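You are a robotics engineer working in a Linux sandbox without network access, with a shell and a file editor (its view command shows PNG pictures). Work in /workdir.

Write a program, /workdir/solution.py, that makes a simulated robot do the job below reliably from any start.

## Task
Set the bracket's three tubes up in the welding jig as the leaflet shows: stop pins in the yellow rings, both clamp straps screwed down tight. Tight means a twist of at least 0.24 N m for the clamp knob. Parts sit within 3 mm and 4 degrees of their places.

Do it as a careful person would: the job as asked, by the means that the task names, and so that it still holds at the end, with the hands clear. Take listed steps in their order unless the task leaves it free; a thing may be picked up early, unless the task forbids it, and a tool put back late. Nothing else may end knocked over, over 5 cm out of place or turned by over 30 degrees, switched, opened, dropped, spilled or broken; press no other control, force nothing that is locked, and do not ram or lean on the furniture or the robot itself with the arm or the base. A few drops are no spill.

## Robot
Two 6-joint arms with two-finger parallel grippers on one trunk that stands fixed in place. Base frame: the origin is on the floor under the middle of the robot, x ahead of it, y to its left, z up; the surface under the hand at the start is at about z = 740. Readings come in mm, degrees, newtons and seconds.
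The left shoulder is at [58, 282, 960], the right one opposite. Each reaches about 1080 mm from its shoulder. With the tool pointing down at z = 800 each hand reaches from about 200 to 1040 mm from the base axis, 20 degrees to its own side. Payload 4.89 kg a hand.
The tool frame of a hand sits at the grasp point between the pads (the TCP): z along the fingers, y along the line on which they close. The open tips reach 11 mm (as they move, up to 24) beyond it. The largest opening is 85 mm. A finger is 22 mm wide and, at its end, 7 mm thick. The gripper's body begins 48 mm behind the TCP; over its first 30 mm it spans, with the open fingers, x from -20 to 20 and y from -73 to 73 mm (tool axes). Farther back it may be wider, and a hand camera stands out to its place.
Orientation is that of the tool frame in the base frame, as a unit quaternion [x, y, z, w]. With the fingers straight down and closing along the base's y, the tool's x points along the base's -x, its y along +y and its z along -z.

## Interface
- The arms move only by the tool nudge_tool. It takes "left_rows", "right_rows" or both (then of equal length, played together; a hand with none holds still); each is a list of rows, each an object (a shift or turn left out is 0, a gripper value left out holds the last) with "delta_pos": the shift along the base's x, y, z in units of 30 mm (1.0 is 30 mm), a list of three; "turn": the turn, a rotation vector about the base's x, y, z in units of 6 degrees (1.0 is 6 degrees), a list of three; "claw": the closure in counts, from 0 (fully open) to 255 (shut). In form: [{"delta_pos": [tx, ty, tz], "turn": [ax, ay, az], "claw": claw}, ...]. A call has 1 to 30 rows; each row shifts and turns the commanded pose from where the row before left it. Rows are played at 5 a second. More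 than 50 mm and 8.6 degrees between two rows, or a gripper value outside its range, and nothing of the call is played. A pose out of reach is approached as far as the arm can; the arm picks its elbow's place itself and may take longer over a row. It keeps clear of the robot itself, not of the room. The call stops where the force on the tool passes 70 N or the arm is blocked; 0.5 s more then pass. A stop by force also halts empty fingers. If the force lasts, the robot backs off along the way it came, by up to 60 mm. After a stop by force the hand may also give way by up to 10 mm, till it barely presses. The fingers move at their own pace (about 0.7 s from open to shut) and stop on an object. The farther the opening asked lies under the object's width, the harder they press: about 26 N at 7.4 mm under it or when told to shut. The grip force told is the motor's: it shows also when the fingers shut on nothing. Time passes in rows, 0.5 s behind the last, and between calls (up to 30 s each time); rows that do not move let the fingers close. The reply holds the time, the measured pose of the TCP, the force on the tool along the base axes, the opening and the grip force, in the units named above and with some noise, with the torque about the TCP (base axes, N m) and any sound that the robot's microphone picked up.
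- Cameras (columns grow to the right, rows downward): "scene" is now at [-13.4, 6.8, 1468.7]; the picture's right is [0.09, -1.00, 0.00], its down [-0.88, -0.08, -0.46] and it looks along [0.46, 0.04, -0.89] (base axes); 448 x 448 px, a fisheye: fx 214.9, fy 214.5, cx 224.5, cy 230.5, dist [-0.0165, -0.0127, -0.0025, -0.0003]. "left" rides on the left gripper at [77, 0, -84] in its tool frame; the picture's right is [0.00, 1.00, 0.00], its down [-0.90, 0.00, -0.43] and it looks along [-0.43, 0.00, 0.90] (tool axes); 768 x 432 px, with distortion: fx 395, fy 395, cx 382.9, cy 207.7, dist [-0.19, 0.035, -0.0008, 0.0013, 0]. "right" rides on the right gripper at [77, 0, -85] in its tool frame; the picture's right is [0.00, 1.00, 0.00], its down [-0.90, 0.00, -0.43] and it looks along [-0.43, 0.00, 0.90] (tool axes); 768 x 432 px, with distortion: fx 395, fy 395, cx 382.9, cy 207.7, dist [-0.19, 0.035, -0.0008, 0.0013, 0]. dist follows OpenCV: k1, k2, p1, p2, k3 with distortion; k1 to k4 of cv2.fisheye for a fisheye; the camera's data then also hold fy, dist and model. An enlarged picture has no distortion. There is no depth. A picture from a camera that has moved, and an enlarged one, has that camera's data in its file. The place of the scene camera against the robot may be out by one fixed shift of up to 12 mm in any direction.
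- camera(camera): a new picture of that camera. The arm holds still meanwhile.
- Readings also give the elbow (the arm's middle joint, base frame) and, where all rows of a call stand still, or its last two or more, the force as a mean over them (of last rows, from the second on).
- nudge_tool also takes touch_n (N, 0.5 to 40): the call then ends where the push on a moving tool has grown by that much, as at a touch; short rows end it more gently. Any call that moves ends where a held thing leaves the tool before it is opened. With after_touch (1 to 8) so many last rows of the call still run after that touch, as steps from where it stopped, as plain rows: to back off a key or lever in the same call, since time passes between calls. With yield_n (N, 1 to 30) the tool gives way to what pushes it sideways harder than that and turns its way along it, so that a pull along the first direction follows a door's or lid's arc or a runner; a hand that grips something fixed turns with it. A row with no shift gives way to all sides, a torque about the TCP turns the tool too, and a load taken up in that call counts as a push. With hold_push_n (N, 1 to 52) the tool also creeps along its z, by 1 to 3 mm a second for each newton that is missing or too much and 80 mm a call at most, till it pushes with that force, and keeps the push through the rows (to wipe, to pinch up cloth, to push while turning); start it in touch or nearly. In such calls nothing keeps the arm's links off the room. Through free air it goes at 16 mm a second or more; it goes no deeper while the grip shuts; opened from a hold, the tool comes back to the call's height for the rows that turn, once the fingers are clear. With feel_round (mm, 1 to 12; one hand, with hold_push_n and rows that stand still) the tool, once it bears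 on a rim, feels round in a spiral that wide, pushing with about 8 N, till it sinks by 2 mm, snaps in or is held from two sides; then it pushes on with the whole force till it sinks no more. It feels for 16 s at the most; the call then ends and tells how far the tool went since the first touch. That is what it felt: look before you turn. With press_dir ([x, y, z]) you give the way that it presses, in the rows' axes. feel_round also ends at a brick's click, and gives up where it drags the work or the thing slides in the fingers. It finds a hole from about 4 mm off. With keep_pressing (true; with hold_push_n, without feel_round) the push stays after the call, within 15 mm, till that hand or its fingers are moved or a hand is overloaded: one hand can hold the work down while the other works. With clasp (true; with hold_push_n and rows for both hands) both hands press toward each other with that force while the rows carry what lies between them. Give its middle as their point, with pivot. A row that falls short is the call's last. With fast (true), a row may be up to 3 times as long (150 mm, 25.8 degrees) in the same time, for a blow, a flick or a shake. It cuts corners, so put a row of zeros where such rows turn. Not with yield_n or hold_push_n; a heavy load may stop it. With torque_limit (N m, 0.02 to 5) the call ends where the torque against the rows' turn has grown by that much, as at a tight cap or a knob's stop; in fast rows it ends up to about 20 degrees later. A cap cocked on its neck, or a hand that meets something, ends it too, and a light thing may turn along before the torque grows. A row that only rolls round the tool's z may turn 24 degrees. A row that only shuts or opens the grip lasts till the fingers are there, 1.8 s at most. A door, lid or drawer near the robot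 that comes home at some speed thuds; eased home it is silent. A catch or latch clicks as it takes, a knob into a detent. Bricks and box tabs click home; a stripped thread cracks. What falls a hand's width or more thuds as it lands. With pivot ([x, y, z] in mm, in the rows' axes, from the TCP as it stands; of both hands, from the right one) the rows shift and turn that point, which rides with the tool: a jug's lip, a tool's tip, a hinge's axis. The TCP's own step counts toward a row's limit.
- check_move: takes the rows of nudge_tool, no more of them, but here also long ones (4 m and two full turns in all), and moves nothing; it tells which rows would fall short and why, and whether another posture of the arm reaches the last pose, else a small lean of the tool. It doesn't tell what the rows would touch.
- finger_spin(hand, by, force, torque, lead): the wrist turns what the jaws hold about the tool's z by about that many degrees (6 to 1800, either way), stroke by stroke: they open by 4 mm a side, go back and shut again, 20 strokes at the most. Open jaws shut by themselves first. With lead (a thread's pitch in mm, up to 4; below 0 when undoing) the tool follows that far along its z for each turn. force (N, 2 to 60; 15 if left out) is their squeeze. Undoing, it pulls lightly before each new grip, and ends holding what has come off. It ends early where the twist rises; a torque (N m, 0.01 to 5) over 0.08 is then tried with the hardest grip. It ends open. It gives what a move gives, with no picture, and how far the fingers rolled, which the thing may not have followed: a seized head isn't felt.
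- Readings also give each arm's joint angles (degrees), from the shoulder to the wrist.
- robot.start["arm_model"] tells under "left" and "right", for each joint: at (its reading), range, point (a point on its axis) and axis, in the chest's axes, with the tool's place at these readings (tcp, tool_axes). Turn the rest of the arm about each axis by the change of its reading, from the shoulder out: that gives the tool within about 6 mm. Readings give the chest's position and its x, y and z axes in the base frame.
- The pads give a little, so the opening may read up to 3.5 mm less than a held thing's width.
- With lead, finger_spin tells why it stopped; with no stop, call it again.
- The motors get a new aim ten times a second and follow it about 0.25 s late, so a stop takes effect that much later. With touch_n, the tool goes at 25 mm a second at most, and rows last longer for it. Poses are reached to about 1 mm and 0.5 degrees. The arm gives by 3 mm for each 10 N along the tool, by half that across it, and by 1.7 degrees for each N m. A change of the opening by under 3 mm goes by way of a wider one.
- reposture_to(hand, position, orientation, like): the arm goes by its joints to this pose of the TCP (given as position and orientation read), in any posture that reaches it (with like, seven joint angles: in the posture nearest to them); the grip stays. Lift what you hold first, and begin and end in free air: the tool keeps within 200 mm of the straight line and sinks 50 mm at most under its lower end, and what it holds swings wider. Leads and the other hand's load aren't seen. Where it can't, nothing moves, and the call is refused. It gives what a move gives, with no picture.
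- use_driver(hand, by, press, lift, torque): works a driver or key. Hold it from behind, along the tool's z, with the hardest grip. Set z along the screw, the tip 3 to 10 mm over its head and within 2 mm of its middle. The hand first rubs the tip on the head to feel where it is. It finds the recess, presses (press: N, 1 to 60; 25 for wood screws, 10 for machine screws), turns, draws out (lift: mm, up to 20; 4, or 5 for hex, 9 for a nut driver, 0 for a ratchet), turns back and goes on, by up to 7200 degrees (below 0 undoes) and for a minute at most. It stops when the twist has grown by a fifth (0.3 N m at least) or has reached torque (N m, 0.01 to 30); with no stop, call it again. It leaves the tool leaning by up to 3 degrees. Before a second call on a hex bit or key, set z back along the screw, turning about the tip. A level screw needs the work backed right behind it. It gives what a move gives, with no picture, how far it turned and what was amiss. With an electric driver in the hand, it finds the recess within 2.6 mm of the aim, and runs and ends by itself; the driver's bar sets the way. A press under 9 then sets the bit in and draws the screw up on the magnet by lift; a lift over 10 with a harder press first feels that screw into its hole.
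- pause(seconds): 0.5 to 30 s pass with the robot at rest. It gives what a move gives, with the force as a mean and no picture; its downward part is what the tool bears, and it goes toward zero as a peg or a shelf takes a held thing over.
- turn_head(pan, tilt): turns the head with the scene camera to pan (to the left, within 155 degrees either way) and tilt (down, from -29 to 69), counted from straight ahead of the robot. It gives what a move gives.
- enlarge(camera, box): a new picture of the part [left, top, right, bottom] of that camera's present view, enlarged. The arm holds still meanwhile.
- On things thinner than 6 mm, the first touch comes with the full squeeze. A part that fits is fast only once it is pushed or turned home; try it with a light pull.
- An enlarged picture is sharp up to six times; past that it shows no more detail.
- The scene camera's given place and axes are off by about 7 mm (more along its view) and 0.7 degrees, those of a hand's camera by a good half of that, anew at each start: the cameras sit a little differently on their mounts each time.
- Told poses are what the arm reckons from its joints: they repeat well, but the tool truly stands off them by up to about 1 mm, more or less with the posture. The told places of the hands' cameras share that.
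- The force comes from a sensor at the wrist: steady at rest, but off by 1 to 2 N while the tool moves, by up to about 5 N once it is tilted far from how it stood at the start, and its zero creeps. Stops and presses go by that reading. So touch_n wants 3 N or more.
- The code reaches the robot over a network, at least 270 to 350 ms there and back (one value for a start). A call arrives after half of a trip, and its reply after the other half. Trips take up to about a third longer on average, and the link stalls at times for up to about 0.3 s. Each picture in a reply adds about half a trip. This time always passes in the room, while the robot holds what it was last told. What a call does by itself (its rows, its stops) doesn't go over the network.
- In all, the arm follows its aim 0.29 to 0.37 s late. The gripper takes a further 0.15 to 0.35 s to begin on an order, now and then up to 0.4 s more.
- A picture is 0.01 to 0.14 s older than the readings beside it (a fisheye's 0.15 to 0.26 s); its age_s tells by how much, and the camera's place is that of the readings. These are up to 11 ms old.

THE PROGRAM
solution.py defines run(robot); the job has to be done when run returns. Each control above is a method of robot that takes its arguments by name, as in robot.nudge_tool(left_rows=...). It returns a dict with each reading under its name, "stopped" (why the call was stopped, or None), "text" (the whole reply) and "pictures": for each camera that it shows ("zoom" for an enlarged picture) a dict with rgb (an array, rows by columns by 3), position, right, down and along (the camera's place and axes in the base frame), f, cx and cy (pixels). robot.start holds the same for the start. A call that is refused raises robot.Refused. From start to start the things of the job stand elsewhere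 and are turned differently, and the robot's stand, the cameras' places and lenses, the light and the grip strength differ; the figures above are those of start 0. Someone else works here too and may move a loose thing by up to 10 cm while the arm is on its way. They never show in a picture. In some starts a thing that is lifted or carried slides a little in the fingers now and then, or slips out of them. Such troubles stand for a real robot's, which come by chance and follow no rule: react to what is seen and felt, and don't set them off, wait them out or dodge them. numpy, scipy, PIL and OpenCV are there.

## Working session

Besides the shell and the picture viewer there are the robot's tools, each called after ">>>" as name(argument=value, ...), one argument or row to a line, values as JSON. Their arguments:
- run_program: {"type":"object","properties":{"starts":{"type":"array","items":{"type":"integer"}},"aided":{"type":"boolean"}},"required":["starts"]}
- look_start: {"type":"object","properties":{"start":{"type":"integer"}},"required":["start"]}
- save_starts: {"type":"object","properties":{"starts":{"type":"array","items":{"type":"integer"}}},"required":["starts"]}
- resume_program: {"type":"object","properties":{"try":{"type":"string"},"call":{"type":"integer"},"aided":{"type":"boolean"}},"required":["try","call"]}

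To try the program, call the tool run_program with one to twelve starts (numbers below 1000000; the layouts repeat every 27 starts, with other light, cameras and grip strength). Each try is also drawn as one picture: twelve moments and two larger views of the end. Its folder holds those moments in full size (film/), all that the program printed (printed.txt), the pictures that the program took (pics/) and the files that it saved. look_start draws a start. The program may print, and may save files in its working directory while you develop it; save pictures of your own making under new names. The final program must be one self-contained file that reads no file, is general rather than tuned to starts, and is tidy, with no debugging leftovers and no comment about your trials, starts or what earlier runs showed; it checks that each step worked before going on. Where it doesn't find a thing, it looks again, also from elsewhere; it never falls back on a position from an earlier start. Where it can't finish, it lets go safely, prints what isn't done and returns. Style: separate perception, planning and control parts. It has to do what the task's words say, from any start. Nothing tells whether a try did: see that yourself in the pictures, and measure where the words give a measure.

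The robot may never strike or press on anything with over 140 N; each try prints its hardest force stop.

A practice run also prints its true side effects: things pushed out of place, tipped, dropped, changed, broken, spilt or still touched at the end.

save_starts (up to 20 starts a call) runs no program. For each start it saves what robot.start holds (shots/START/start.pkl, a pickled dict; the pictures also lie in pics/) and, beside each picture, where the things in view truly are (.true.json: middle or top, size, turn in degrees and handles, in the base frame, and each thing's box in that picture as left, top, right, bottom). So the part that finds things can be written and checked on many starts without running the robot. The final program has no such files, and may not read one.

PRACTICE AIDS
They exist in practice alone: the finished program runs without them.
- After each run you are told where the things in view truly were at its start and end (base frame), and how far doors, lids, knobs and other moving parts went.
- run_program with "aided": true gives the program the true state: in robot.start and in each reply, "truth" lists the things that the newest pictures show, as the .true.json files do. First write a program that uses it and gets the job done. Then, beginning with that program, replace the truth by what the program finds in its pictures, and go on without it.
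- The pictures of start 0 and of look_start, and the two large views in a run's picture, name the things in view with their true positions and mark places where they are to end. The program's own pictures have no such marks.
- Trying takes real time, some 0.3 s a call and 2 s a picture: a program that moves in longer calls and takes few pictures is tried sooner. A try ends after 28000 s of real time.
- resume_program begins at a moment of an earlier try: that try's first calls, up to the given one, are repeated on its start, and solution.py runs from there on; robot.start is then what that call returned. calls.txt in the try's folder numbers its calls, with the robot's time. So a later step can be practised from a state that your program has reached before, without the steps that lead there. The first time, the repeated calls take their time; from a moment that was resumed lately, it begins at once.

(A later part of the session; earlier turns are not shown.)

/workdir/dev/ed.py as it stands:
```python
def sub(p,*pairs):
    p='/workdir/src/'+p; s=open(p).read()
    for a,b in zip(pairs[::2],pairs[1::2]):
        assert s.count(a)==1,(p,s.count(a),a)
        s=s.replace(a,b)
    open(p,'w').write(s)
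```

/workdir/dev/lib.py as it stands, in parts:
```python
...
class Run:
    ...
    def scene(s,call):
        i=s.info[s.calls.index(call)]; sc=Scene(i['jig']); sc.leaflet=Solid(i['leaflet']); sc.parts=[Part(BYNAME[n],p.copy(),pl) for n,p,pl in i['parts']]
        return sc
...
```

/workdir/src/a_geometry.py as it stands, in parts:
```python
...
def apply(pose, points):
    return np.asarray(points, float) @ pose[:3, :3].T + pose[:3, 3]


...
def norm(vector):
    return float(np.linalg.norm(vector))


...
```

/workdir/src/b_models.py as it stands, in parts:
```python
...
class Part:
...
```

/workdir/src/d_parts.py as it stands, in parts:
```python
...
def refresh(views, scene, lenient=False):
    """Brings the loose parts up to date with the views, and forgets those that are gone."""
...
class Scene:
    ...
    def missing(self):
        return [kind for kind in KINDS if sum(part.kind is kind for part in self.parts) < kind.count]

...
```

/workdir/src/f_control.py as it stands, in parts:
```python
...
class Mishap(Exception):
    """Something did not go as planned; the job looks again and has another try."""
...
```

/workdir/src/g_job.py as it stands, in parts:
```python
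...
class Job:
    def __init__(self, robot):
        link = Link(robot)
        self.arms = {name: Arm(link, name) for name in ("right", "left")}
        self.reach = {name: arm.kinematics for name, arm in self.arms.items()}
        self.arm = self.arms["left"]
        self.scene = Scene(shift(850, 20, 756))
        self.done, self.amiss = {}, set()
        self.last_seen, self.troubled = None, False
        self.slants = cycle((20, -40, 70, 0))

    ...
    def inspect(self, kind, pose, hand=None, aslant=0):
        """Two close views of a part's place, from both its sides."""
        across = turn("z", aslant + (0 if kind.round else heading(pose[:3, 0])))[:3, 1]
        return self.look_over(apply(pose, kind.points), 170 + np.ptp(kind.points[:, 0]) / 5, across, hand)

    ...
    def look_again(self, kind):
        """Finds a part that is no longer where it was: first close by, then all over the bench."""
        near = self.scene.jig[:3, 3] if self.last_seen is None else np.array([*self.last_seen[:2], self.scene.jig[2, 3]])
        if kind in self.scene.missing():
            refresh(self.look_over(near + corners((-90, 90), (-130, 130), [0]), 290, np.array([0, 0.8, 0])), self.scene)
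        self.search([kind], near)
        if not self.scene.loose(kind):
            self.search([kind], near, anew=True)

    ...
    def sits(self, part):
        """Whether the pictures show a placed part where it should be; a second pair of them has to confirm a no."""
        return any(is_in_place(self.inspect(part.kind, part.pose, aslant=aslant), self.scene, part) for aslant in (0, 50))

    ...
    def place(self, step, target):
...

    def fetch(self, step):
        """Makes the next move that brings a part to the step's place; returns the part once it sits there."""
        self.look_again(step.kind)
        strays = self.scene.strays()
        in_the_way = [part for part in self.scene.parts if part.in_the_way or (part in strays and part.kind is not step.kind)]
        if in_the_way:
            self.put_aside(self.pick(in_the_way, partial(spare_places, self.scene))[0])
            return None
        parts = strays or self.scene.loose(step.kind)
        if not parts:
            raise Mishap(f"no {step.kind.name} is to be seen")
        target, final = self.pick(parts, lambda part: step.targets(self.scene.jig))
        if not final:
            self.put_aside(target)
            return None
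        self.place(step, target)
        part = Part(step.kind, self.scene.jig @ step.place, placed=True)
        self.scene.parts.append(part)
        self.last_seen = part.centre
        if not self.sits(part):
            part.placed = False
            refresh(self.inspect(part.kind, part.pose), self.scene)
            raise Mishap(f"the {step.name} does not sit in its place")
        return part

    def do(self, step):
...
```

```bash
cd /workdir && mkdir -p bak && cp -r src bak/src_025 && python - <<'EOF'
exec(open('dev/ed.py').read())
sub('g_job.py',
'''    def fetch(self, step):
        """Makes the next move that brings a part to the step's place; returns the part once it sits there."""
        self.look_again(step.kind)
''',
'''    def claim(self, step):
        """The part at the step's place, if the pictures show that it sits there; else it is loose or gone."""
        part = Part(step.kind, self.scene.jig @ step.place)
        self.scene.parts.append(part)
        part.placed = self.sits(part)
        if not part.placed:
            refresh(self.inspect(part.kind, part.pose), self.scene)
        return part if part.placed else None

    def fetch(self, step):
        """Makes the next move that brings a part to the step's place; returns the part once it sits there."""
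        centre = apply(self.scene.jig, step.place[:3, 3])
        lost_over_it = step.kind in self.scene.missing() and norm((self.last_seen - centre)[:2]) < 15
        part = self.claim(step) if step.kind.round and lost_over_it else None
        if part is not None:
            return part
        self.look_again(step.kind)
''',
'''        part = Part(step.kind, self.scene.jig @ step.place, placed=True)
        self.scene.parts.append(part)
        self.last_seen = part.centre
        if not self.sits(part):
            part.placed = False
            refresh(self.inspect(part.kind, part.pose), self.scene)
            raise Mishap(f"the {step.name} does not sit in its place")
        return part
''',
'''        self.last_seen, part = centre, self.claim(step)
        if part is None:
            raise Mishap(f"the {step.name} does not sit in its place")
        return part
''',
'''        self.last_seen, self.troubled = None, False
''',
'''        self.last_seen, self.troubled = self.scene.jig[:3, 3], False
''',
'''        near = self.scene.jig[:3, 3] if self.last_seen is None else np.array([*self.last_seen[:2], self.scene.jig[2, 3]])
''',
'''        near = np.array([*self.last_seen[:2], self.scene.jig[2, 3]])
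''')
EOF
cat dev/ed.py; cat dev/build.py; cat dev/devtail.py; cat dev/pl.py
```

```text
def sub(p,*pairs):
    p='/workdir/src/'+p; s=open(p).read()
    for a,b in zip(pairs[::2],pairs[1::2]):
        assert s.count(a)==1,(p,s.count(a),a)
        s=s.replace(a,b)
    open(p,'w').write(s)
import sys,glob,re
src=''.join(open(f).read() for f in sorted(glob.glob('/workdir/src/*.py')))
if 'final' in sys.argv:
    import ast
    drop=set()
    for n in ast.walk(ast.parse(src)):
        if isinstance(n,ast.Expr) and isinstance(n.value,ast.Call) and getattr(n.value.func,'id','')=='trace': drop|=set(range(n.lineno,n.end_lineno+1))
    src=''.join(l for i,l in enumerate(src.splitlines(True),1) if i not in drop)
else:
    src+=open('/workdir/dev/devtail.py').read()
    for a in sys.argv[1:]: src+=open(a).read()
open('/workdir/solution.py','w').write(src); print(len(src.splitlines()),'lines')


# ---- development wrapper
import pickle, traceback
np.set_printoptions(suppress=True, linewidth=250, precision=1)
DEV = {"log": [], "out": [], "views": []}
NAMES_ = {'stop pin': PIN, 'clamp knob': KNOB, 'clamp strap': STRAP, 'long leg tube': LONG, 'short leg tube': SHORT, 'mitred brace': BRACE}
def trace(*a):
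    DEV["out"].append(f"[{len(DEV['log'])}] " + " ".join(str(x) for x in a))
    if DEV.get("echo"): print(DEV["out"][-1])
def truth_error(kind, pose):
    c = [t for t in DEV.get("truth") or [] if NAMES_.get(t['name']) is kind]
    if not c: return ""
    X = apply(pose, (0, 0, -7)) if kind is PIN else pose[:3, 3]
    t = min(c, key=lambda t: norm(np.array(t['centre']) - X)); ctr = np.array(t['centre'], float); ctr[2] = np.mean(t['foot_top_z'])
    return f"TRUE-this {ctr - X} yaw {0 if kind.round else wrapped(t['yaw'] - heading(pose[:3, 0]), 180):.0f} tilt {t['tilt']}"
class Recorder:
    def __init__(s, robot): s.r = robot; s.start = robot.start; s.Refused = robot.Refused
    def __getattr__(s, name):
        def call(**kw):
            out = getattr(s.r, name)(**kw)
            if out.get("truth"): DEV["truth"] = out["truth"]
            DEV["log"].append((name, kw, {k: ({c: {a: b for a, b in p.items() if a != "rgb"} for c, p in v.items()} if k == "pictures" else v) for k, v in out.items()}))
            if out.get("stopped") and "force on the tool changed" not in out["stopped"] and "torque" not in out["stopped"]: trace("STOP", out["stopped"][:200])
            return out
        return call
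_print = print
def print(*a):
    if not DEV.get("echo"): trace("PRINT", *a)
    _print(*a)
_look = Arm.look
def _recorded_look(arm, *a, **k):
    view = _look(arm, *a, **k); scene = DEV["job"].scene
    DEV["views"].append((view, dict(call=len(DEV["log"]), hand=arm.name, jig=scene.jig, leaflet=scene.leaflet.points, truth=DEV.get("truth"),
        parts=[(p.kind.name, p.pose.copy(), p.placed) for p in scene.parts], load=arm.load and (arm.load.kind.name, arm.load.pose))))
    for old, _ in DEV["views"][:-14]:
        for key in ("channels", "log_colour", "likeness"): old.__dict__.pop(key, None)
    return view
Arm.look = _recorded_look
def dump_views(path):
    pickle.dump([{**info, **{k: getattr(v, k) for k in ("told", "pose", "focal", "centre", "distortion", "size", "tool", "opening", "wood")}} for v, info in DEV["views"]], open(path, "wb"))
def run(robot):
    try:
        DEV["job"] = Job(Recorder(robot))
        DEV["job"].run()
    except Exception:
        print(traceback.format_exc()[-1200:])
    finally:
        if not DEV.get("echo"):
            open("trace.txt", "w").write("\n".join(DEV["out"]) + "\n")
            pickle.dump(({k: v for k, v in robot.start.items() if k != "pictures"}, DEV["log"]), open("log.pkl", "wb"))
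            dump_views("views.pkl")
exec(open('/workdir/dev/lib.py').read())
d=pickle.load(open('shots/0/start.pkl','rb')); arms={h:Kinematics(d['arm_model'][h],np.array(d['chest position'])) for h in ('left','right')}
JI=pickle.load(open('dev/jigs.pkl','rb'))
def truth_scene(s):
    th={}
    for c in ['scene','right','left']:
        for t in json.load(open(f'shots/{s}/pics/000_{c}.true.json'))['things']: th[(t['name'],tuple(t['centre']))]=t
    J=JI[s]; J=J[:3,3] if np.ndim(J)==2 else J
    jig=shift(813+50*round((J[0]-813)/50),50*round(J[1]/50),756); sc=Scene(jig)
    sc.leaflet=LEAFLET.at(jig@shift(230,0,-16))
    for t in th.values():
        k,P=true_pose(t)
        if not t['tilt']: P=set_on(k,P,754 if t['centre'][2]==758 else 740)
        elif k is PIN: P=set_on(k,frame(t['centre'])@turn('z',t['yaw'])@turn('y',90)@shift(0,0,7),740)
        else:
            opts=[P@turn(ax,sg*t['tilt']) for sg in(1,-1) for ax in ('x' if t['tilt']>20 else 'y')]
            P=max(opts,key=lambda Q:min(f.distance(apply(Q,k.skin)).min() for f in sc.fixtures[1:])); P=set_on(k,P,740)
        sc.parts.append(Part(k,P))
    return sc
def desc(p):
    a=arms[p.hand]; T,U=p.source@p.hold,p.target@p.hold
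    return f"{p.hand[0]}{'' if p.final else '*'} c{p.cost:.0f} t{angle_between(T[:3,2],-UP):.0f}/{angle_between(U[:3,2],-UP):.0f}"
if __name__=='__main__':
  for s in [int(a) for a in sys.argv[1:]] or range(27):
    sc=truth_scene(s); out=[]; t0=time.time()
    for st in STEPS:
        for it in range(3):
            c=[(plan_move(sc,arms,q,st.targets(sc.jig)),q) for q in sc.parts if q.kind is st.kind and not q.placed]
            c=[x for x in c if x[0]]
            if not c: out.append(st.name+' FAIL'); break
            p,q=min(c,key=lambda x:x[0].cost); q.pose=p.target; out.append(st.kind.name.split()[0 if st.kind.colour=='steel' else 1]+':'+desc(p))
            if p.final: q.placed=True; break
        if st.kind is KNOB and c:
            k=plan_stroke(sc,arms,q); out.append('STROKE FAIL' if k is None else f'[{k.hand[0]} {angle_between(k.hold[:3,2],-UP):.0f} {k.first-k.last}]')
    print(s,sc.jig[:2,3].astype(int),f'{time.time()-t0:.0f}s',' '.join(out),flush=True)
```

```bash
cd /workdir && python dev/build.py && (python dev/pl.py $(seq 0 13) > /tmp/pl_a.txt 2>&1 & python dev/pl.py $(seq 14 26) > /tmp/pl_b.txt 2>&1; wait); cat /tmp/pl_a.txt /tmp/pl_b.txt
```

```text
2097 lines
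0 [863 -50] 57s pin:r c1 t10/10 pin:r c2 t20/20 long:r c7 t30/30 short:l c6 t20/20 brace:l c3 t10/10 pin:r* c17 t0/0 pin:r c12 t50/40 strap:r c1 t0/0 strap:r c8 t10/10 knob:r c0 t0/0 [r 0 330] knob:r c0 t0/0 [r 0 330]
1 [813 -50] 2s pin:r c1 t10/10 pin:r c1 t10/10 long:r c3 t0/0 short:l c4 t0/0 brace:l c3 t0/0 pin:r c4 t20/20 strap:r c1 t0/0 strap:r c1 t0/0 knob:r c0 t0/0 [r 0 330] knob:r c0 t0/0 [l 0 330]
2 [813   0] 2s pin:r c1 t10/10 pin:r c0 t0/0 long:l c4 t20/20 short:l c3 t0/0 brace:l c2 t0/0 pin:r c4 t20/20 strap:r c1 t0/0 strap:r c2 t0/0 knob:r c0 t0/0 [r 0 324] knob:l c0 t0/0 [r 0 330]
3 [813   0] 4s pin:r c1 t10/10 pin:r c0 t0/0 long:l c4 t20/20 short:l c3 t0/0 brace:l c2 t0/0 pin:r c6 t30/30 strap:r c1 t0/0 strap:r c4 t0/0 knob:r c0 t0/0 [r 0 324] knob:r c0 t0/0 [r 0 330]
4 [813 -50] 12s pin:r c1 t10/10 pin:r c0 t0/0 long:r c4 t10/10 short:l c3 t0/0 brace:l c4 t0/0 pin:r c1 t0/0 strap:r c1 t0/0 strap:r* c7 t0/55 strap:r c7 t55/0 knob:r c0 t0/0 [r 0 330] knob:r c1 t0/0 [l 0 330]
5 [813  50] 5s pin:r c1 t10/10 pin:r c2 t20/20 long:l c3 t10/10 short:l c3 t0/0 brace:l c2 t0/0 pin:r c8 t40/40 strap:r c4 t0/0 strap:l c8 t10/10 knob:r c0 t0/0 [r 0 330] knob:r c0 t0/0 [l 0 330]
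6 [813  50] 5s pin:r c1 t10/10 pin:r c4 t30/30 long:l c3 t10/10 short:l c3 t0/0 brace:l c2 t0/0 pin:l c13 t50/40 strap:r c1 t11/0 strap:r c5 t0/0 knob:r c0 t0/0 [r 0 330] knob:r c0 t0/0 [l 0 330]
7 [813 -50] 3s pin:r c1 t10/10 pin:r c0 t0/0 long:l c6 t30/30 short:l c3 t0/0 brace:l c2 t0/0 pin:r c4 t20/20 strap:r c1 t0/0 strap:r c4 t0/0 knob:r c0 t0/0 [r 0 330] knob:r c0 t0/0 [l 0 330]
8 [863 100] 2s pin:r c4 t30/30 pin:r c4 t20/20 long:l c5 t20/20 short:l c6 t10/10 brace:l c2 t0/0 pin:r c4 t20/20 strap:r c1 t10/10 strap:r c2 t10/10 knob:r c1 t10/10 [r 10 90] knob:r c1 t10/10 [l 0 330]
9 [813  50] 5s pin:r c1 t10/10 pin:r c1 t10/10 long:l c3 t10/10 short:l c3 t0/0 brace:l c2 t0/0 pin:r c2 t0/0 strap:r c4 t0/0 strap:r c4 t0/0 knob:r c0 t0/0 [r 0 330] knob:r c1 t0/0 [l 0 330]
10 [813 -50] 11s pin:r c1 t10/10 pin:r c0 t0/0 long:r c5 t20/20 short:l c3 t0/0 brace:l c2 t0/0 pin:r c2 t0/0 strap:r c2 t0/0 strap:r* c7 t0/55 strap:r c7 t55/0 knob:r c0 t0/0 [r 0 330] knob:r c1 t0/0 [l 0 330]
11 [913 100] 3s pin:l c7 t30/30 pin:r c7 t30/30 long:l c18 t20/22 short:l c3 t0/0 brace:l c3 t10/10 pin:r c6 t30/30 strap:r c3 t20/20 strap:l c7 t10/10 knob:r c2 t20/20 [r 25 84] knob:r c3 t20/20 [l 0 330]
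12 [813 100] 15s pin:r c2 t20/20 pin:r c3 t20/20 long:l c2 t0/0 short:l c3 t0/0 brace:l c2 t0/0 pin:r* c14 t0/0 pin:r c13 t50/40 strap:r c1 t0/0 strap:r c2 t0/0 knob:r c0 t0/0 [r 0 324] knob:r c0 t0/0 [l 0 330]
13 [863  50] 2s pin:r c2 t20/20 pin:r c2 t20/20 long:l c8 t30/30 short:l c3 t0/0 brace:l c2 t0/0 pin:r c12 t40/40 strap:r c1 t10/10 strap:r c1 t0/0 knob:r c1 t10/10 [r 5 120] knob:r c0 t0/0 [l 0 330]
14 [863  50] 6s pin:r c2 t20/20 pin:r c2 t20/20 long:l c8 t30/30 short:l c3 t0/0 brace:l c2 t0/0 pin:l c12 t50/40 strap:r c2 t10/10 strap:r c5 t0/0 knob:r c1 t10/10 [r 5 120] knob:r c0 t0/0 [l 0 330]
15 [863  50] 2s pin:r c2 t20/20 pin:l c1 t10/10 long:l c8 t30/30 short:l c3 t0/0 brace:l c2 t0/0 pin:r c3 t10/10 strap:r c2 t10/10 strap:r c2 t0/10 knob:r c1 t10/10 [r 5 120] knob:r c3 t20/20 [l 0 330]
16 [813 100] 5s pin:l c1 t10/10 pin:r c3 t20/20 long:l c2 t0/0 short:l c13 t20/20 brace:l c2 t0/0 pin:l c6 t30/30 strap:r c1 t0/0 strap:r c4 t0/0 knob:r c0 t0/0 [r 0 324] knob:l c0 t0/0 [l 0 330]
17 [813   0] 6s pin:r c1 t10/10 pin:r c1 t10/10 long:l c4 t20/20 short:l c3 t0/0 brace:l c2 t0/0 pin:r c4 t20/20 strap:r c1 t0/0 strap:r c5 t10/10 knob:r c0 t0/0 [r 0 324] knob:r c0 t0/0 [r 0 330]
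18 [813 -50] 3s pin:r c1 t10/10 pin:r c0 t0/0 long:l c6 t30/30 short:l c4 t0/0 brace:l c2 t0/0 pin:r c1 t0/0 strap:r c1 t0/0 strap:r c4 t0/0 knob:r c0 t0/0 [r 0 330] knob:r c0 t0/0 [l 0 330]
19 [813   0] 2s pin:r c1 t10/10 pin:r c0 t0/0 long:l c4 t20/20 short:l c3 t0/0 brace:l c2 t0/0 pin:r c1 t0/0 strap:r c1 t0/0 strap:r c1 t0/0 knob:r c0 t0/0 [r 0 324] knob:r c0 t0/0 [r 0 330]
20 [813   0] 5s pin:r c1 t10/10 pin:r c2 t20/20 long:l c4 t20/20 short:l c3 t0/0 brace:l c2 t0/0 pin:r c12 t50/40 strap:r c1 t0/0 strap:r c1 t0/0 knob:r c0 t0/0 [r 0 324] knob:r c5 t30/30 [r 0 330]
21 [813   0] 2s pin:r c1 t10/10 pin:r c0 t0/0 long:l c4 t20/20 short:l c4 t10/10 brace:l c2 t0/0 pin:r c3 t10/10 strap:r c1 t0/10 strap:r c2 t0/0 knob:r c0 t0/0 [r 0 324] knob:r c3 t20/20 [r 0 330]
22 [813  50] 9s pin:r c1 t10/10 pin:r c1 t10/10 long:l c3 t10/10 short:l c3 t0/0 brace:l c2 t0/0 pin:r c4 t20/20 strap:r c4 t0/0 strap:r c9 t0/0 knob:r c0 t0/0 [r 0 330] knob:r c1 t10/10 [l 0 330]
23 [863 -50] 2s pin:r c1 t10/10 pin:r c1 t0/0 long:l c18 t30/31 short:l c4 t0/0 brace:l c3 t10/10 pin:r c7 t30/30 strap:r c1 t0/0 strap:r c1 t1/10 knob:r c0 t0/0 [r 0 330] knob:r c1 t10/10 [r 0 330]
24 [863 -50] 9s pin:r c1 t10/10 pin:r c1 t0/0 long:r c12 t40/40 short:l c3 t0/0 brace:l c2 t10/10 pin:r c4 t10/10 strap:r c1 t0/0 strap:r* c7 t0/55 strap:r c7 t55/0 knob:r c0 t0/0 [r 0 330] knob:r c14 t40/40 [r 0 330]
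25 [863   0] 12s pin:r c2 t20/20 pin:r c1 t10/10 long:l c12 t40/40 short:l c3 t0/0 brace:l c3 t0/0 pin:r c3 t10/10 strap:r c1 t0/0 strap:r* c7 t0/55 strap:r c7 t55/0 knob:r c1 t0/0 [r 0 324] knob:r c0 t0/0 [l 0 330]
26 [863  50] 2s pin:r c2 t20/20 pin:r c2 t20/20 long:l c8 t30/30 short:l c3 t0/0 brace:l c2 t0/0 pin:r c6 t20/20 strap:r c1 t10/10 strap:r c1 t0/0 knob:r c1 t10/10 [r 5 120] knob:r c7 t30/30 [l 0 330]
```

>>> run_program(
  starts=[54,55,58,64,65,66,78,79],
  aided=true,
)

```text
start 54: the program ran to its end; ended at 1296 s after 465 calls; force stops 0; side effects: none; picture: runs/025_start54/film.png
truly, at the start (base frame, mm): long leg tube middle [818.0, 164.0, 752.0], turned 160.0 degrees; short leg tube middle [1004.0, 315.0, 752.0], turned 9.0 degrees; mitred brace middle [885.0, 388.0, 752.0], turned 172.0 degrees; stop pin middle [1026.0, -366.0, 764.0], turned 26.0 degrees; stop pin middle [825.0, -236.0, 752.0], turned 20.0 degrees; stop pin middle [764.0, -228.0, 764.0], turned -41.0 degrees; clamp strap middle [808.0, -284.0, 758.0], turned -3.0 degrees; clamp strap middle [768.0, -383.0, 744.0], turned -20.0 degrees; clamp knob middle [692.0, -284.0, 752.0], turned 17.0 degrees; clamp knob middle [688.0, -113.0, 752.0], turned -60.0 degrees
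truly, at the end (base frame, mm): long leg tube middle [938.0, -63.0, 768.0], turned -90.0 degrees; short leg tube middle [838.0, 50.0, 768.0], turned 0.0 degrees; mitred brace middle [882.0, -7.0, 768.0], turned -46.0 degrees; stop pin middle [813.0, 75.0, 766.0], turned 62.0 degrees; stop pin middle [863.0, -26.0, 766.0], turned 68.0 degrees; stop pin middle [963.0, -125.0, 766.0], turned -36.0 degrees; clamp strap middle [900.0, -157.0, 785.0], turned 0.0 degrees; clamp strap middle [778.0, 13.0, 785.0], turned -90.0 degrees; clamp knob middle [900.0, -157.0, 801.0], turned 3.0 degrees; clamp knob middle [778.0, 12.0, 801.0], turned -80.0 degrees
The bracket is set up and both knobs are tight.

start 55: the program ran to its end; ended at 1265 s after 455 calls; force stops 0; side effects: none; picture: runs/025_start55/film.png
truly, at the start (base frame, mm): long leg tube middle [721.0, 145.0, 752.0], turned -5.0 degrees; short leg tube middle [939.0, 241.0, 752.0], turned 115.0 degrees; mitred brace middle [770.0, 368.0, 752.0], turned -166.0 degrees; stop pin middle [850.0, -249.0, 764.0], turned 18.0 degrees; stop pin middle [952.0, -203.0, 764.0], turned -112.0 degrees; stop pin middle [1020.0, -452.0, 764.0], turned -172.0 degrees; clamp strap middle [757.0, -278.0, 758.0], turned -9.0 degrees; clamp strap middle [764.0, -338.0, 758.0], turned 0.0 degrees; clamp knob middle [669.0, -89.0, 752.0], turned -129.0 degrees; clamp knob middle [645.0, -341.0, 752.0], turned 98.0 degrees
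truly, at the end (base frame, mm): long leg tube middle [888.0, -63.0, 768.0], turned 90.0 degrees; short leg tube middle [788.0, 50.0, 768.0], turned 0.0 degrees; mitred brace middle [831.0, -7.0, 768.0], turned -45.0 degrees; stop pin middle [763.0, 75.0, 766.0], turned 44.0 degrees; stop pin middle [913.0, -125.0, 766.0], turned 100.0 degrees; stop pin middle [813.0, -25.0, 766.0], turned -122.0 degrees; clamp strap middle [850.0, -157.0, 785.0], turned 0.0 degrees; clamp strap middle [728.0, 12.0, 785.0], turned 90.0 degrees; clamp knob middle [728.0, 12.0, 801.0], turned -130.0 degrees; clamp knob middle [850.0, -157.0, 801.0], turned 87.0 degrees
Trouble: the stop pin slipped out of the fingers.
The bracket is set up and both knobs are tight.

start 58: the program ran to its end; ended at 1296 s after 472 calls; force stops 0; side effects: none; picture: runs/025_start58/film.png
truly, at the start (base frame, mm): long leg tube middle [744.0, 211.0, 752.0], turned 173.0 degrees; short leg tube middle [788.0, 328.0, 752.0], turned 167.0 degrees; mitred brace middle [659.0, -8.0, 752.0], turned -78.0 degrees; stop pin middle [849.0, -263.0, 764.0], turned -13.0 degrees; stop pin middle [634.0, -157.0, 764.0], turned 117.0 degrees; stop pin middle [932.0, -497.0, 764.0], turned -120.0 degrees; clamp strap middle [753.0, -291.0, 758.0], turned 1.0 degrees; clamp strap middle [697.0, -374.0, 751.0], turned -20.0 degrees; clamp knob middle [694.0, -223.0, 752.0], turned -84.0 degrees; clamp knob middle [809.0, -468.0, 752.0], turned 69.0 degrees
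truly, at the end (base frame, mm): long leg tube middle [888.0, -63.0, 768.0], turned -90.0 degrees; short leg tube middle [788.0, 50.0, 768.0], turned 180.0 degrees; mitred brace middle [831.0, -6.0, 768.0], turned -44.0 degrees; stop pin middle [913.0, -125.0, 766.0], turned -4.0 degrees; stop pin middle [813.0, -25.0, 766.0], turned 85.0 degrees; stop pin middle [763.0, 75.0, 766.0], turned -71.0 degrees; clamp strap middle [850.0, -157.0, 785.0], turned 0.0 degrees; clamp strap middle [729.0, 12.0, 785.0], turned 90.0 degrees; clamp knob middle [728.0, 13.0, 801.0], turned -160.0 degrees; clamp knob middle [851.0, -157.0, 801.0], turned 66.0 degrees
Trouble: the stop pin has been moved.
Trouble: the stop pin is no longer where it was.
Trouble: the fingers shut to 0 mm, which is not the clamp strap.
The bracket is set up and both knobs are tight.

start 64: the program ran to its end; ended at 1263 s after 458 calls; force stops 0; side effects: none; picture: runs/025_start64/film.png
truly, at the start (base frame, mm): long leg tube middle [835.0, 157.0, 752.0], turned 171.0 degrees; short leg tube middle [918.0, 374.0, 752.0], turned -36.0 degrees; mitred brace middle [836.0, 234.0, 752.0], turned -5.0 degrees; stop pin middle [873.0, -386.0, 764.0], turned 70.0 degrees; stop pin middle [737.0, -445.0, 764.0], turned -154.0 degrees; stop pin middle [672.0, -284.0, 764.0], turned 161.0 degrees; clamp strap middle [758.0, -285.0, 758.0], turned 0.0 degrees; clamp strap middle [762.0, -379.0, 752.0], turned 0.0 degrees; clamp knob middle [654.0, -486.0, 752.0], turned -116.0 degrees; clamp knob middle [767.0, -238.0, 752.0], turned 171.0 degrees
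truly, at the end (base frame, mm): long leg tube middle [888.0, -63.0, 768.0], turned -90.0 degrees; short leg tube middle [788.0, 50.0, 768.0], turned 0.0 degrees; mitred brace middle [831.0, -7.0, 768.0], turned -44.0 degrees; stop pin middle [813.0, -25.0, 766.0], turned 118.0 degrees; stop pin middle [764.0, 75.0, 766.0], turned -103.0 degrees; stop pin middle [913.0, -125.0, 766.0], turned 172.0 degrees; clamp strap middle [850.0, -157.0, 785.0], turned 0.0 degrees; clamp strap middle [728.0, 13.0, 785.0], turned 90.0 degrees; clamp knob middle [850.0, -157.0, 801.0], turned -130.0 degrees; clamp knob middle [728.0, 12.0, 801.0], turned 167.0 degrees
The bracket is set up and both knobs are tight.

start 65: the program ran to its end; ended at 1792 s after 814 calls; force stops 0; side effects: none; picture: runs/025_start65/film.png
truly, at the start (base frame, mm): long leg tube middle [935.0, 336.0, 752.0], turned -4.0 degrees; short leg tube middle [942.0, 562.0, 752.0], turned 140.0 degrees; mitred brace middle [904.0, 430.0, 752.0], turned -163.0 degrees; stop pin middle [883.0, -290.0, 764.0], turned 69.0 degrees; stop pin middle [744.0, -57.0, 764.0], turned 156.0 degrees; stop pin middle [948.0, -174.0, 764.0], turned 142.0 degrees; clamp strap middle [862.0, -93.0, 744.0], turned 1.0 degrees; clamp strap middle [856.0, -214.0, 758.0], turned 7.0 degrees; clamp knob middle [760.0, -209.0, 752.0], turned 79.0 degrees; clamp knob middle [978.0, -87.0, 752.0], turned -21.0 degrees
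truly, at the end (base frame, mm): long leg tube middle [988.0, 87.0, 768.0], turned -90.0 degrees; short leg tube middle [888.0, 200.0, 768.0], turned 0.0 degrees; mitred brace middle [931.0, 143.0, 768.0], turned -46.0 degrees; stop pin middle [913.0, 125.0, 766.0], turned 112.0 degrees; stop pin middle [1014.0, 24.0, 766.0], turned 170.0 degrees; stop pin middle [863.0, 225.0, 766.0], turned 178.0 degrees; clamp strap middle [828.0, 163.0, 785.0], turned -90.0 degrees; clamp strap middle [950.0, -7.0, 785.0], turned 0.0 degrees; clamp knob middle [951.0, -7.0, 801.0], turned 78.0 degrees; clamp knob middle [828.0, 162.0, 801.0], turned -78.0 degrees
The bracket is set up and both knobs are tight.

start 66: the program ran to its end; ended at 1265 s after 458 calls; force stops 0; side effects: none; picture: runs/025_start66/film.png
truly, at the start (base frame, mm): long leg tube middle [753.0, 330.0, 752.0], turned 4.0 degrees; short leg tube middle [764.0, 515.0, 752.0], turned -36.0 degrees; mitred brace middle [810.0, 383.0, 752.0], turned 2.0 degrees; stop pin middle [679.0, -269.0, 764.0], turned -142.0 degrees; stop pin middle [836.0, -94.0, 752.0], turned -176.0 degrees; stop pin middle [706.0, -348.0, 764.0], turned 139.0 degrees; clamp strap middle [758.0, -135.0, 758.0], turned 0.0 degrees; clamp strap middle [753.0, -196.0, 758.0], turned 5.0 degrees; clamp knob middle [793.0, -278.0, 752.0], turned -166.0 degrees; clamp knob middle [655.0, -88.0, 752.0], turned 48.0 degrees
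truly, at the end (base frame, mm): long leg tube middle [888.0, 87.0, 768.0], turned -90.0 degrees; short leg tube middle [788.0, 200.0, 768.0], turned 0.0 degrees; mitred brace middle [831.0, 143.0, 768.0], turned -45.0 degrees; stop pin middle [763.0, 225.0, 766.0], turned -115.0 degrees; stop pin middle [813.0, 124.0, 766.0], turned 18.0 degrees; stop pin middle [913.0, 24.0, 766.0], turned 153.0 degrees; clamp strap middle [729.0, 162.0, 785.0], turned 90.0 degrees; clamp strap middle [850.0, -7.0, 785.0], turned 0.0 degrees; clamp knob middle [728.0, 162.0, 801.0], turned -174.0 degrees; clamp knob middle [851.0, -7.0, 801.0], turned 20.0 degrees
The bracket is set up and both knobs are tight.

start 78: the program ran to its end; ended at 1310 s after 467 calls; force stops 0; side effects: none; picture: runs/025_start78/film.png
truly, at the start (base frame, mm): long leg tube middle [885.0, 184.0, 752.0], turned 179.0 degrees; short leg tube middle [810.0, 342.0, 752.0], turned -13.0 degrees; mitred brace middle [765.0, 260.0, 752.0], turned 13.0 degrees; stop pin middle [724.0, -271.0, 764.0], turned -7.0 degrees; stop pin middle [807.0, -428.0, 764.0], turned 122.0 degrees; stop pin middle [986.0, -227.0, 764.0], turned -118.0 degrees; clamp strap middle [808.0, -289.0, 758.0], turned -2.0 degrees; clamp strap middle [743.0, -378.0, 751.0], turned -6.0 degrees; clamp knob middle [747.0, -463.0, 752.0], turned 98.0 degrees; clamp knob middle [1114.0, -299.0, 752.0], turned -40.0 degrees
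truly, at the end (base frame, mm): long leg tube middle [938.0, -63.0, 768.0], turned -90.0 degrees; short leg tube middle [837.0, 50.0, 768.0], turned 0.0 degrees; mitred brace middle [881.0, -7.0, 768.0], turned -45.0 degrees; stop pin middle [813.0, 75.0, 766.0], turned 17.0 degrees; stop pin middle [963.0, -125.0, 766.0], turned 147.0 degrees; stop pin middle [863.0, -25.0, 766.0], turned -88.0 degrees; clamp strap middle [901.0, -156.0, 785.0], turned 0.0 degrees; clamp strap middle [779.0, 13.0, 785.0], turned 90.0 degrees; clamp knob middle [900.0, -157.0, 801.0], turned 165.0 degrees; clamp knob middle [778.0, 12.0, 801.0], turned 30.0 degrees
Trouble: the clamp strap slipped out of the fingers.
The bracket is set up and both knobs are tight.

start 79: the program ran to its end; ended at 1268 s after 453 calls; force stops 0; side effects: none; picture: runs/025_start79/film.png
truly, at the start (base frame, mm): long leg tube middle [876.0, 215.0, 752.0], turned 164.0 degrees; short leg tube middle [944.0, 396.0, 752.0], turned 176.0 degrees; mitred brace middle [770.0, 323.0, 752.0], turned -179.0 degrees; stop pin middle [741.0, -369.0, 764.0], turned -59.0 degrees; stop pin middle [929.0, -421.0, 764.0], turned 147.0 degrees; stop pin middle [901.0, -222.0, 764.0], turned -167.0 degrees; clamp strap middle [766.0, -201.0, 751.0], turned 21.0 degrees; clamp strap middle [804.0, -309.0, 758.0], turned 0.0 degrees; clamp knob middle [863.0, -376.0, 752.0], turned -113.0 degrees; clamp knob middle [796.0, -475.0, 752.0], turned 68.0 degrees
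truly, at the end (base frame, mm): long leg tube middle [938.0, -13.0, 768.0], turned 90.0 degrees; short leg tube middle [837.0, 100.0, 768.0], turned 180.0 degrees; mitred brace middle [881.0, 43.0, 768.0], turned -45.0 degrees; stop pin middle [813.0, 125.0, 766.0], turned -27.0 degrees; stop pin middle [863.0, 24.0, 766.0], turned -156.0 degrees; stop pin middle [963.0, -75.0, 766.0], turned -152.0 degrees; clamp strap middle [778.0, 62.0, 785.0], turned -90.0 degrees; clamp strap middle [900.0, -107.0, 785.0], turned 0.0 degrees; clamp knob middle [778.0, 62.0, 801.0], turned -115.0 degrees; clamp knob middle [900.0, -107.0, 801.0], turned 62.0 degrees
Trouble: the fingers shut to 0 mm, which is not the clamp strap.
The bracket is set up and both knobs are tight.
```

```bash
cd /workdir && python dev/sum.py 025 | cut -c1-260 | head -120; ls runs/025_start54
```

```text
===== 025_start54
[107] in hand True 0.83 [ 0.3  0.  -0.1] [0.1 0.1 0.2] jig [-0.9  0.4  0.7] TRUE-this [ 0.1 -1.9  0.5] yaw -0 tilt 0
[140] in hand True 0.92 [ 0.   0.1 -0.1] [-0.  -0.3 -0.2] jig [-0.   0.1  0.2] TRUE-this [-1.6  0.1  0.7] yaw 0 tilt 0
[156] sits short tube True 0.93 [-2.1  0.1 -0.8] [-1.1 -1.  -0.3] TRUE-this [-1.4 -0.9  0.2] yaw 0 tilt 0
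[162] pick brace [887.2 387.7 752.3] 0 left True 3.0 tilt 10 corr [0.5 1.1 0.2] 0.91 TRUE-this [-2.7 -0.8  0. ] yaw 0 tilt 0
[171] in hand True 0.78 [ 0.8 -0.2 -0.1] [0.3 0.5 0.5] jig [0.2 0.1 0.1] TRUE-this [-0.7 -1.5 -0.3] yaw -0 tilt 1
[200] pick stop pin [ 828.1 -242.1  752.2] 0 right False 13.0 tilt 0 corr [ 0.   0.  -0.1] 0.98 TRUE-this [-0.7 -0.6  0.5] yaw 0 tilt 90
[304] in hand True 0.98 [0.3 0.  0.2] [-0.  -0.1  0.7] jig [-0.7  0.3  0.5] TRUE-this [-1.9 -0.8 -0. ] yaw 0 tilt 0
   screw 2199:-0.14 0.16 0.21 0.23 0.36 0.49 Fmax 16
[388] in hand True 0.96 [ 0.2 -0.1 -0. ] [-0.  -0.1 -0.3] jig [ 0.5 -0.2  0.1] TRUE-this [-2.   0.2  0.5] yaw 0 tilt 1
   screw 2177:-0.13 0.13 0.12 0.25 0.28 0.36 0.42 0.45 Fmax 9
[464] sits short tube True 0.91 [-2.   0.1  0.3] [-0.6 -0.6 -0.6] TRUE-this [-1.4  0.1  0.2] yaw 0 tilt 0
[465] PRINT The bracket is set up and both knobs are tight.
===== 025_start55
[45] PRINT Trouble: the stop pin slipped out of the fingers.
[52] sits stop pin False 0.01 [ 0.3 -0.  -0. ] [-0.  0. -0.] TRUE-this [-24.  -46.6   2.3] yaw 0 tilt 90
[56] sits stop pin False 0.02 [0.2 0.2 0. ] [ 0. -0.  0.] TRUE-this [-24.  -46.6   2.3] yaw 0 tilt 90
[68] pick stop pin [ 885.1 -178.3  768.2] 0 right True 11.0 tilt 40 corr [ 0.7  2.2 -0. ] 0.96 TRUE-this [-0.4 -1.8  0.3] yaw 0 tilt 90
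[71] close False 0.74 [19.6 16.3  0.   0. ] [-0.1 -0.6 -0.4]
[75] in hand True 0.89 [-0.4 -0.  -0.1] [ 0.2 -0.2  0. ] jig [-0.  -0.8  0.8] TRUE-this [0.3 2.  2. ] yaw 0 tilt 0
[79] placed [ 0.1 -0.2 -2.7] [ 0.8  0.2 -0.1]
[122] in hand True 0.92 [-0.4 -0.   0.2] [ 0.  -0.1  0.1] jig [-0.2 -1.2  0.7] TRUE-this [0.3 1.9 0.3] yaw -0 tilt 1
[189] in hand True 0.91 [-0.1  0.1 -3.1] [ 0.   0.1 -0. ] jig [-0.3  0.4  0.1] TRUE-this [ 0.8 -0.2  0.2] yaw -0 tilt 0
[281] sits short tube True 0.92 [-1.8  0.2  1.6] [-0.1  0.  -0. ] TRUE-this [0.3 0.6 0.3] yaw -0 tilt 0
[281] sits brace True 0.99 [-0.6 -0.5  2.6] [-0.4  0.1 -0.7] TRUE-this [-0.4 -0.2  0.3] yaw -0 tilt 0
[281] sits stop pin True 0.95 [ 0.7  0.5 -2.5] [-0.1 -0.  -0. ] TRUE-this [0.2 0.5 0.3] yaw 0 tilt 0
[295] in hand True 0.88 [0.2 0.2 0.1] [ 0.  -0.1 -0.4] jig [-0.8 -1.   0.9] TRUE-this [-0.5  1.1  0.2] yaw 0 tilt 0
   screw 2170:-0.13 0.16 0.08 0.03 0.18 0.24 0.32 0.35 0.40 0.47 Fmax 6
   screw 2176:-0.15 0.23 0.24 0.21 0.17 0.06 0.25 0.31 0.39 0.46 Fmax 6
[454] sits brace True 0.99 [-0.6 -0.5  2.5] [-0.6 -0.3 -0.9] TRUE-this [-0.4 -0.2  0.3] yaw -0 tilt 0
[454] sits stop pin True 0.99 [ 0.4  0.8 -2.6] [-0.1 -0.1  0. ] TRUE-this [0.2 0.5 0.3] yaw 0 tilt 0
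[455] PRINT The bracket is set up and both knobs are tight.
===== 025_start58
[200] close False 0.0 [35.1 18.9 35.1 19.1] [0. 0. 0.]
[200] PRINT Trouble: the stop pin has been moved.
[206] PRINT Trouble: the stop pin is no longer where it was.
[215] close False 0.74 [30.8 19.3 30.6 19.3] [ 0.  -0.8 -0.1]
[219] in hand True 0.9 [ 1.8  2.5 -2.8] [ 4.1 -2.1  0.1] jig [0. 0. 0.] TRUE-this [-1.2 -2.4  4.6] yaw 0 tilt 1
[226] STOP stopped in row 3 (right hand): it sank and bears again, or is held from two sides
[226] placed [ 1.   3.7 -4.3] [-0.5 -1.1 -0.7]
[263] pick clamp strap [ 696.9 -374.6  750.6] 36 right False 7.2 tilt 0 corr [ 0.3  0.1 -0.2] 1.0 TRUE-this [-0.2  0.5  0.1] yaw 0 tilt 36
[267] PRINT Trouble: the fingers shut to 0 mm, which is not the clamp strap.
   screw 2166:-0.12 0.19 0.28 0.22 0.12 0.32 0.42 Fmax 8
   screw 2172:-0.15 0.16 0.22 0.24 0.28 0.28 0.12 0.27 0.45 Fmax 8
[472] PRINT The bracket is set up and both knobs are tight.
===== 025_start64
[74] in hand True 0.95 [-0.1  0.4 -2.8] [ 0.1 -0.   0. ] jig [ 0.5  0.3 -0. ] TRUE-this [ 0.2 -0.2  0.1] yaw 0 tilt 1
[132] in hand True 0.97 [0.  0.3 0.2] [-0.1  0.8  0. ] jig [ 0.2  0.2 -0.2] TRUE-this [ 1.7 -0.3  0.1] yaw -0 tilt 0
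[237] pick clamp strap [ 761.5 -378.7  752.1] 45 right False 7.0 tilt 0 corr [ 0.2 -0.  -0.3] 1.0 TRUE-this [ 0.3 -0.3 -0.3] yaw -0 tilt 44
[278] sits short tube True 0.9 [-1.8  0.4  1.9] [-0.2 -0.7 -0.1] TRUE-this [0.8 0.3 0.3] yaw -0 tilt 0
[278] sits brace True 0.98 [-0.4 -0.5  4.4] [-0.   0.5  0.3] TRUE-this [ 0.1 -0.4  0.3] yaw 1 tilt 0
[295] in hand True 0.94 [-0.2 -0.2 -0.2] [ -0.1   0.  -19. ] jig [-0.1 -0.3  0.6] TRUE-this [ 0.1 -0.7  0.2] yaw 0 tilt 1
   screw 2178:-0.15 0.18 0.15 0.06 0.17 0.27 0.33 0.46 Fmax 5
   screw 2171:-0.12 0.12 0.14 0.20 0.12 0.28 0.34 0.38 0.50 Fmax 6
[457] sits stop pin True 0.94 [ 0.8  1.2 -3.3] [-0.1 -0.  -0. ] TRUE-this [0.7 0.3 0.3] yaw 0 tilt 0
[458] PRINT The bracket is set up and both knobs are tight.
===== 025_start65
[125] placed [-2.3  0.2  0. ] [-1.2  1.3 -3.4]
[132] sits long tube True 0.94 [-2.  -0.1 -0.6] [0.4 1.1 0. ] TRUE-this [-2.  -0.2 -0.1] yaw 0 tilt 0
[141] close True 0.76 [  0.  109.2   0.  109.4] [-0.2 -0.3 -0.5]
[276] sits stop pin True 0.99 [ 0.4  0.9 -3.4] [-0.1 -0.  -0. ] TRUE-this [-0.1  0.1 -0.1] yaw 0 tilt 0
[290] in hand True 0.97 [0.3 0.5 0.4] [-0.1 -0.  -1.2] jig [0.  0.6 0.5] TRUE-this [-0.8 -2.1  0.2] yaw 0 tilt 0
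   screw 0.06 0.09 0.09 0.08 0.09 0.07 0.09 0.13 0.12 0.11 0.13 0.19 0.18 0.15 0.19 0.20 0.04 0.08 0.04 0.09 0.04 0.12 0.09 0.12 0.13 0.15 0.11 0.19 0.17 0.18 0.15 0.14 0.07 0.03 0.04 0.05 -0.03 -0.02 0.01 0.05 0.07 0.03 0.11 0.09 0.13 0.10 0.15 0.03 0.01 0.06
   screw 2175:-0.19 0.17 0.19 0.17 0.06 0.26 0.27 0.41 0.45 Fmax 7
[812] sits stop pin True 0.98 [ 0.4  0.7 -3.3] [-0.1 -0.1 -0. ] TRUE-this [-0.1  0.1 -0.1] yaw 0 tilt 0
[814] PRINT The bracket is set up and both knobs are tight.
===== 025_start66
[143] in hand True 0.91 [ 0.  -0.2  0.3] [0.1 0.1 0.1] jig [-0.2  0.2 -0.4] TRUE-this [1.9 0.  0.1] yaw -0 tilt 0
[153] placed [-0.8 -0.1  2.3] [-0.1 -0.1 -2.7]
[196] pick stop pin [ 836.  -101.3  752.3] 0 right False 12.7 tilt 0 corr [-0.3 -0.5 -0.2] 0.98 TRUE-this [0.6 0.8 0.4] yaw 0 tilt 90
[246] in hand True 1.0 [ 0.2 -0.4  0.3] [-0.  -0.1 -0.1] jig [ 0.2 -0.4  1.5] TRUE-this [-0.5  0.5 -0.2] yaw -0 tilt 0
[286] sits short tube True 0.93 [-2.   0.4  1.7] [ 0.1 -0.8 -0.1] TRUE-this [0.5 0.4 0.2] yaw 0 tilt 0
[286] sits brace True 0.96 [-0.4 -0.5  4. ] [ 0.3 -0.1 -0.2] TRUE-this [-0.2 -0.2  0.2] yaw 0 tilt 0
[290] sits stop pin True 0.99 [-0.1  0.2 -2.5] [-0. -0. -0.] TRUE-this [ 0.5 -0.6  0.2] yaw 0 tilt 0
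   screw 2175:-0.22 0.27 0.34 0.45 Fmax 6
   screw 2167:-0.15 0.14 0.02 0.13 0.19 0.24 0.32 0.42 Fmax 5
[458] PRINT The bracket is set up and both knobs are tight.
===== 025_start78
[99] close True 0.72 [ 0.  64.8  0.  44.8] [ 0.   0.3 -0.8]
[104] in hand True 0.89 [-0.   0.  -0.1] [ 0.1 -0.  -0. ] jig [-0.4  0.1 -0. ] TRUE-this [-0.2 -1.6  0.9] yaw 0 tilt 0
[250] pick clamp strap [ 742.3 -378.   751. ] 39 right False 7.0 tilt 0 corr [ 0.3  0.2 -0.3] 1.0 TRUE-this [ 0.4 -0.2  0.3] yaw 0 tilt 39
[256] STOP stopped in row 9 (right hand): the held thing left the tool
[256] PRINT Trouble: the clamp strap slipped out of the fingers.
[279] STOP stopped in row 3 (right hand): it sank and bears again, or is held from two sides
[290] sits short tube True 0.92 [-3.2  0.6  1. ] [-0.3 -1.  -0.4] TRUE-this [-0.8  0.7 -0.1] yaw -0 tilt 0
[295] sits short tube True 0.92 [-1.9  0.5 -0.2] [ 0.5 -0.5 -0.3] TRUE-this [-0.8  0.7 -0.1] yaw -0 tilt 0
[295] sits brace True 0.97 [-0.5 -0.5  3.3] [-0.2  0.3  0.4] TRUE-this [-0.5  0.1 -0.1] yaw -0 tilt 0
[295] sits stop pin True 0.97 [ 0.7  0.9 -3.1] [-0.1 -0.1 -0. ] TRUE-this [ 0.1  0.7 -0.1] yaw 0 tilt 0
   screw 2169:-0.16 0.22 0.16 0.25 0.40 0.45 Fmax 10
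   screw 2168:-0.14 0.10 0.24 0.24 0.32 0.38 0.40 0.14 0.45 Fmax 8
[466] sits short tube True 0.86 [-2.1  0.5  1.5] [-0.4  0.5  0.1] TRUE-this [-0.8  0.7 -0.1] yaw -0 tilt 0
[466] sits stop pin True 0.99 [ 0.2  0.9 -2.6] [-0.1  0.   0.1] TRUE-this [ 0.1  0.7 -0.1] yaw 0 tilt 0
[467] PRINT The bracket is set up and both knobs are tight.
===== 025_start79
[107] in hand True 0.62 [-0.1 -0.  -0.2] [-0.5 -0.  -0.3] jig [ 0.   0.1 -0.1] TRUE-this [0.5 0.1 0.5] yaw 0 tilt 0
[243] pick clamp strap [ 765.5 -201.6  750.4] 40 right False 7.6 tilt 0 corr [ 0.2 -0.  -0.2] 0.99 TRUE-this [0.4 0.6 0.8] yaw -0 tilt 39
[247] PRINT Trouble: the fingers shut to 0 mm, which is not the clamp strap.
   screw 2182:-0.17 0.28 0.28 0.36 0.46 Fmax 6
   screw 2170:-0.15 0.22 0.21 0.25 0.25 0.15 0.23 0.35 0.42 Fmax 6
[452] sits short tube True 0.86 [-2.1  1.2 -0.3] [-0.2 -1.1 -0.8] TRUE-this [-1.   0.8  0.1] yaw 0 tilt 0
[452] sits stop pin True 0.98 [-0.1  0.3 -3.3] [-0. -0.  0.] TRUE-this [ 0.  -0.2  0.1] yaw 0 tilt 0
[453] PRINT The bracket is set up and both knobs are tight.
calls.txt
film
film.png
log.pkl
pics
printed.txt
solution.py
trace.txt
views.pkl
```

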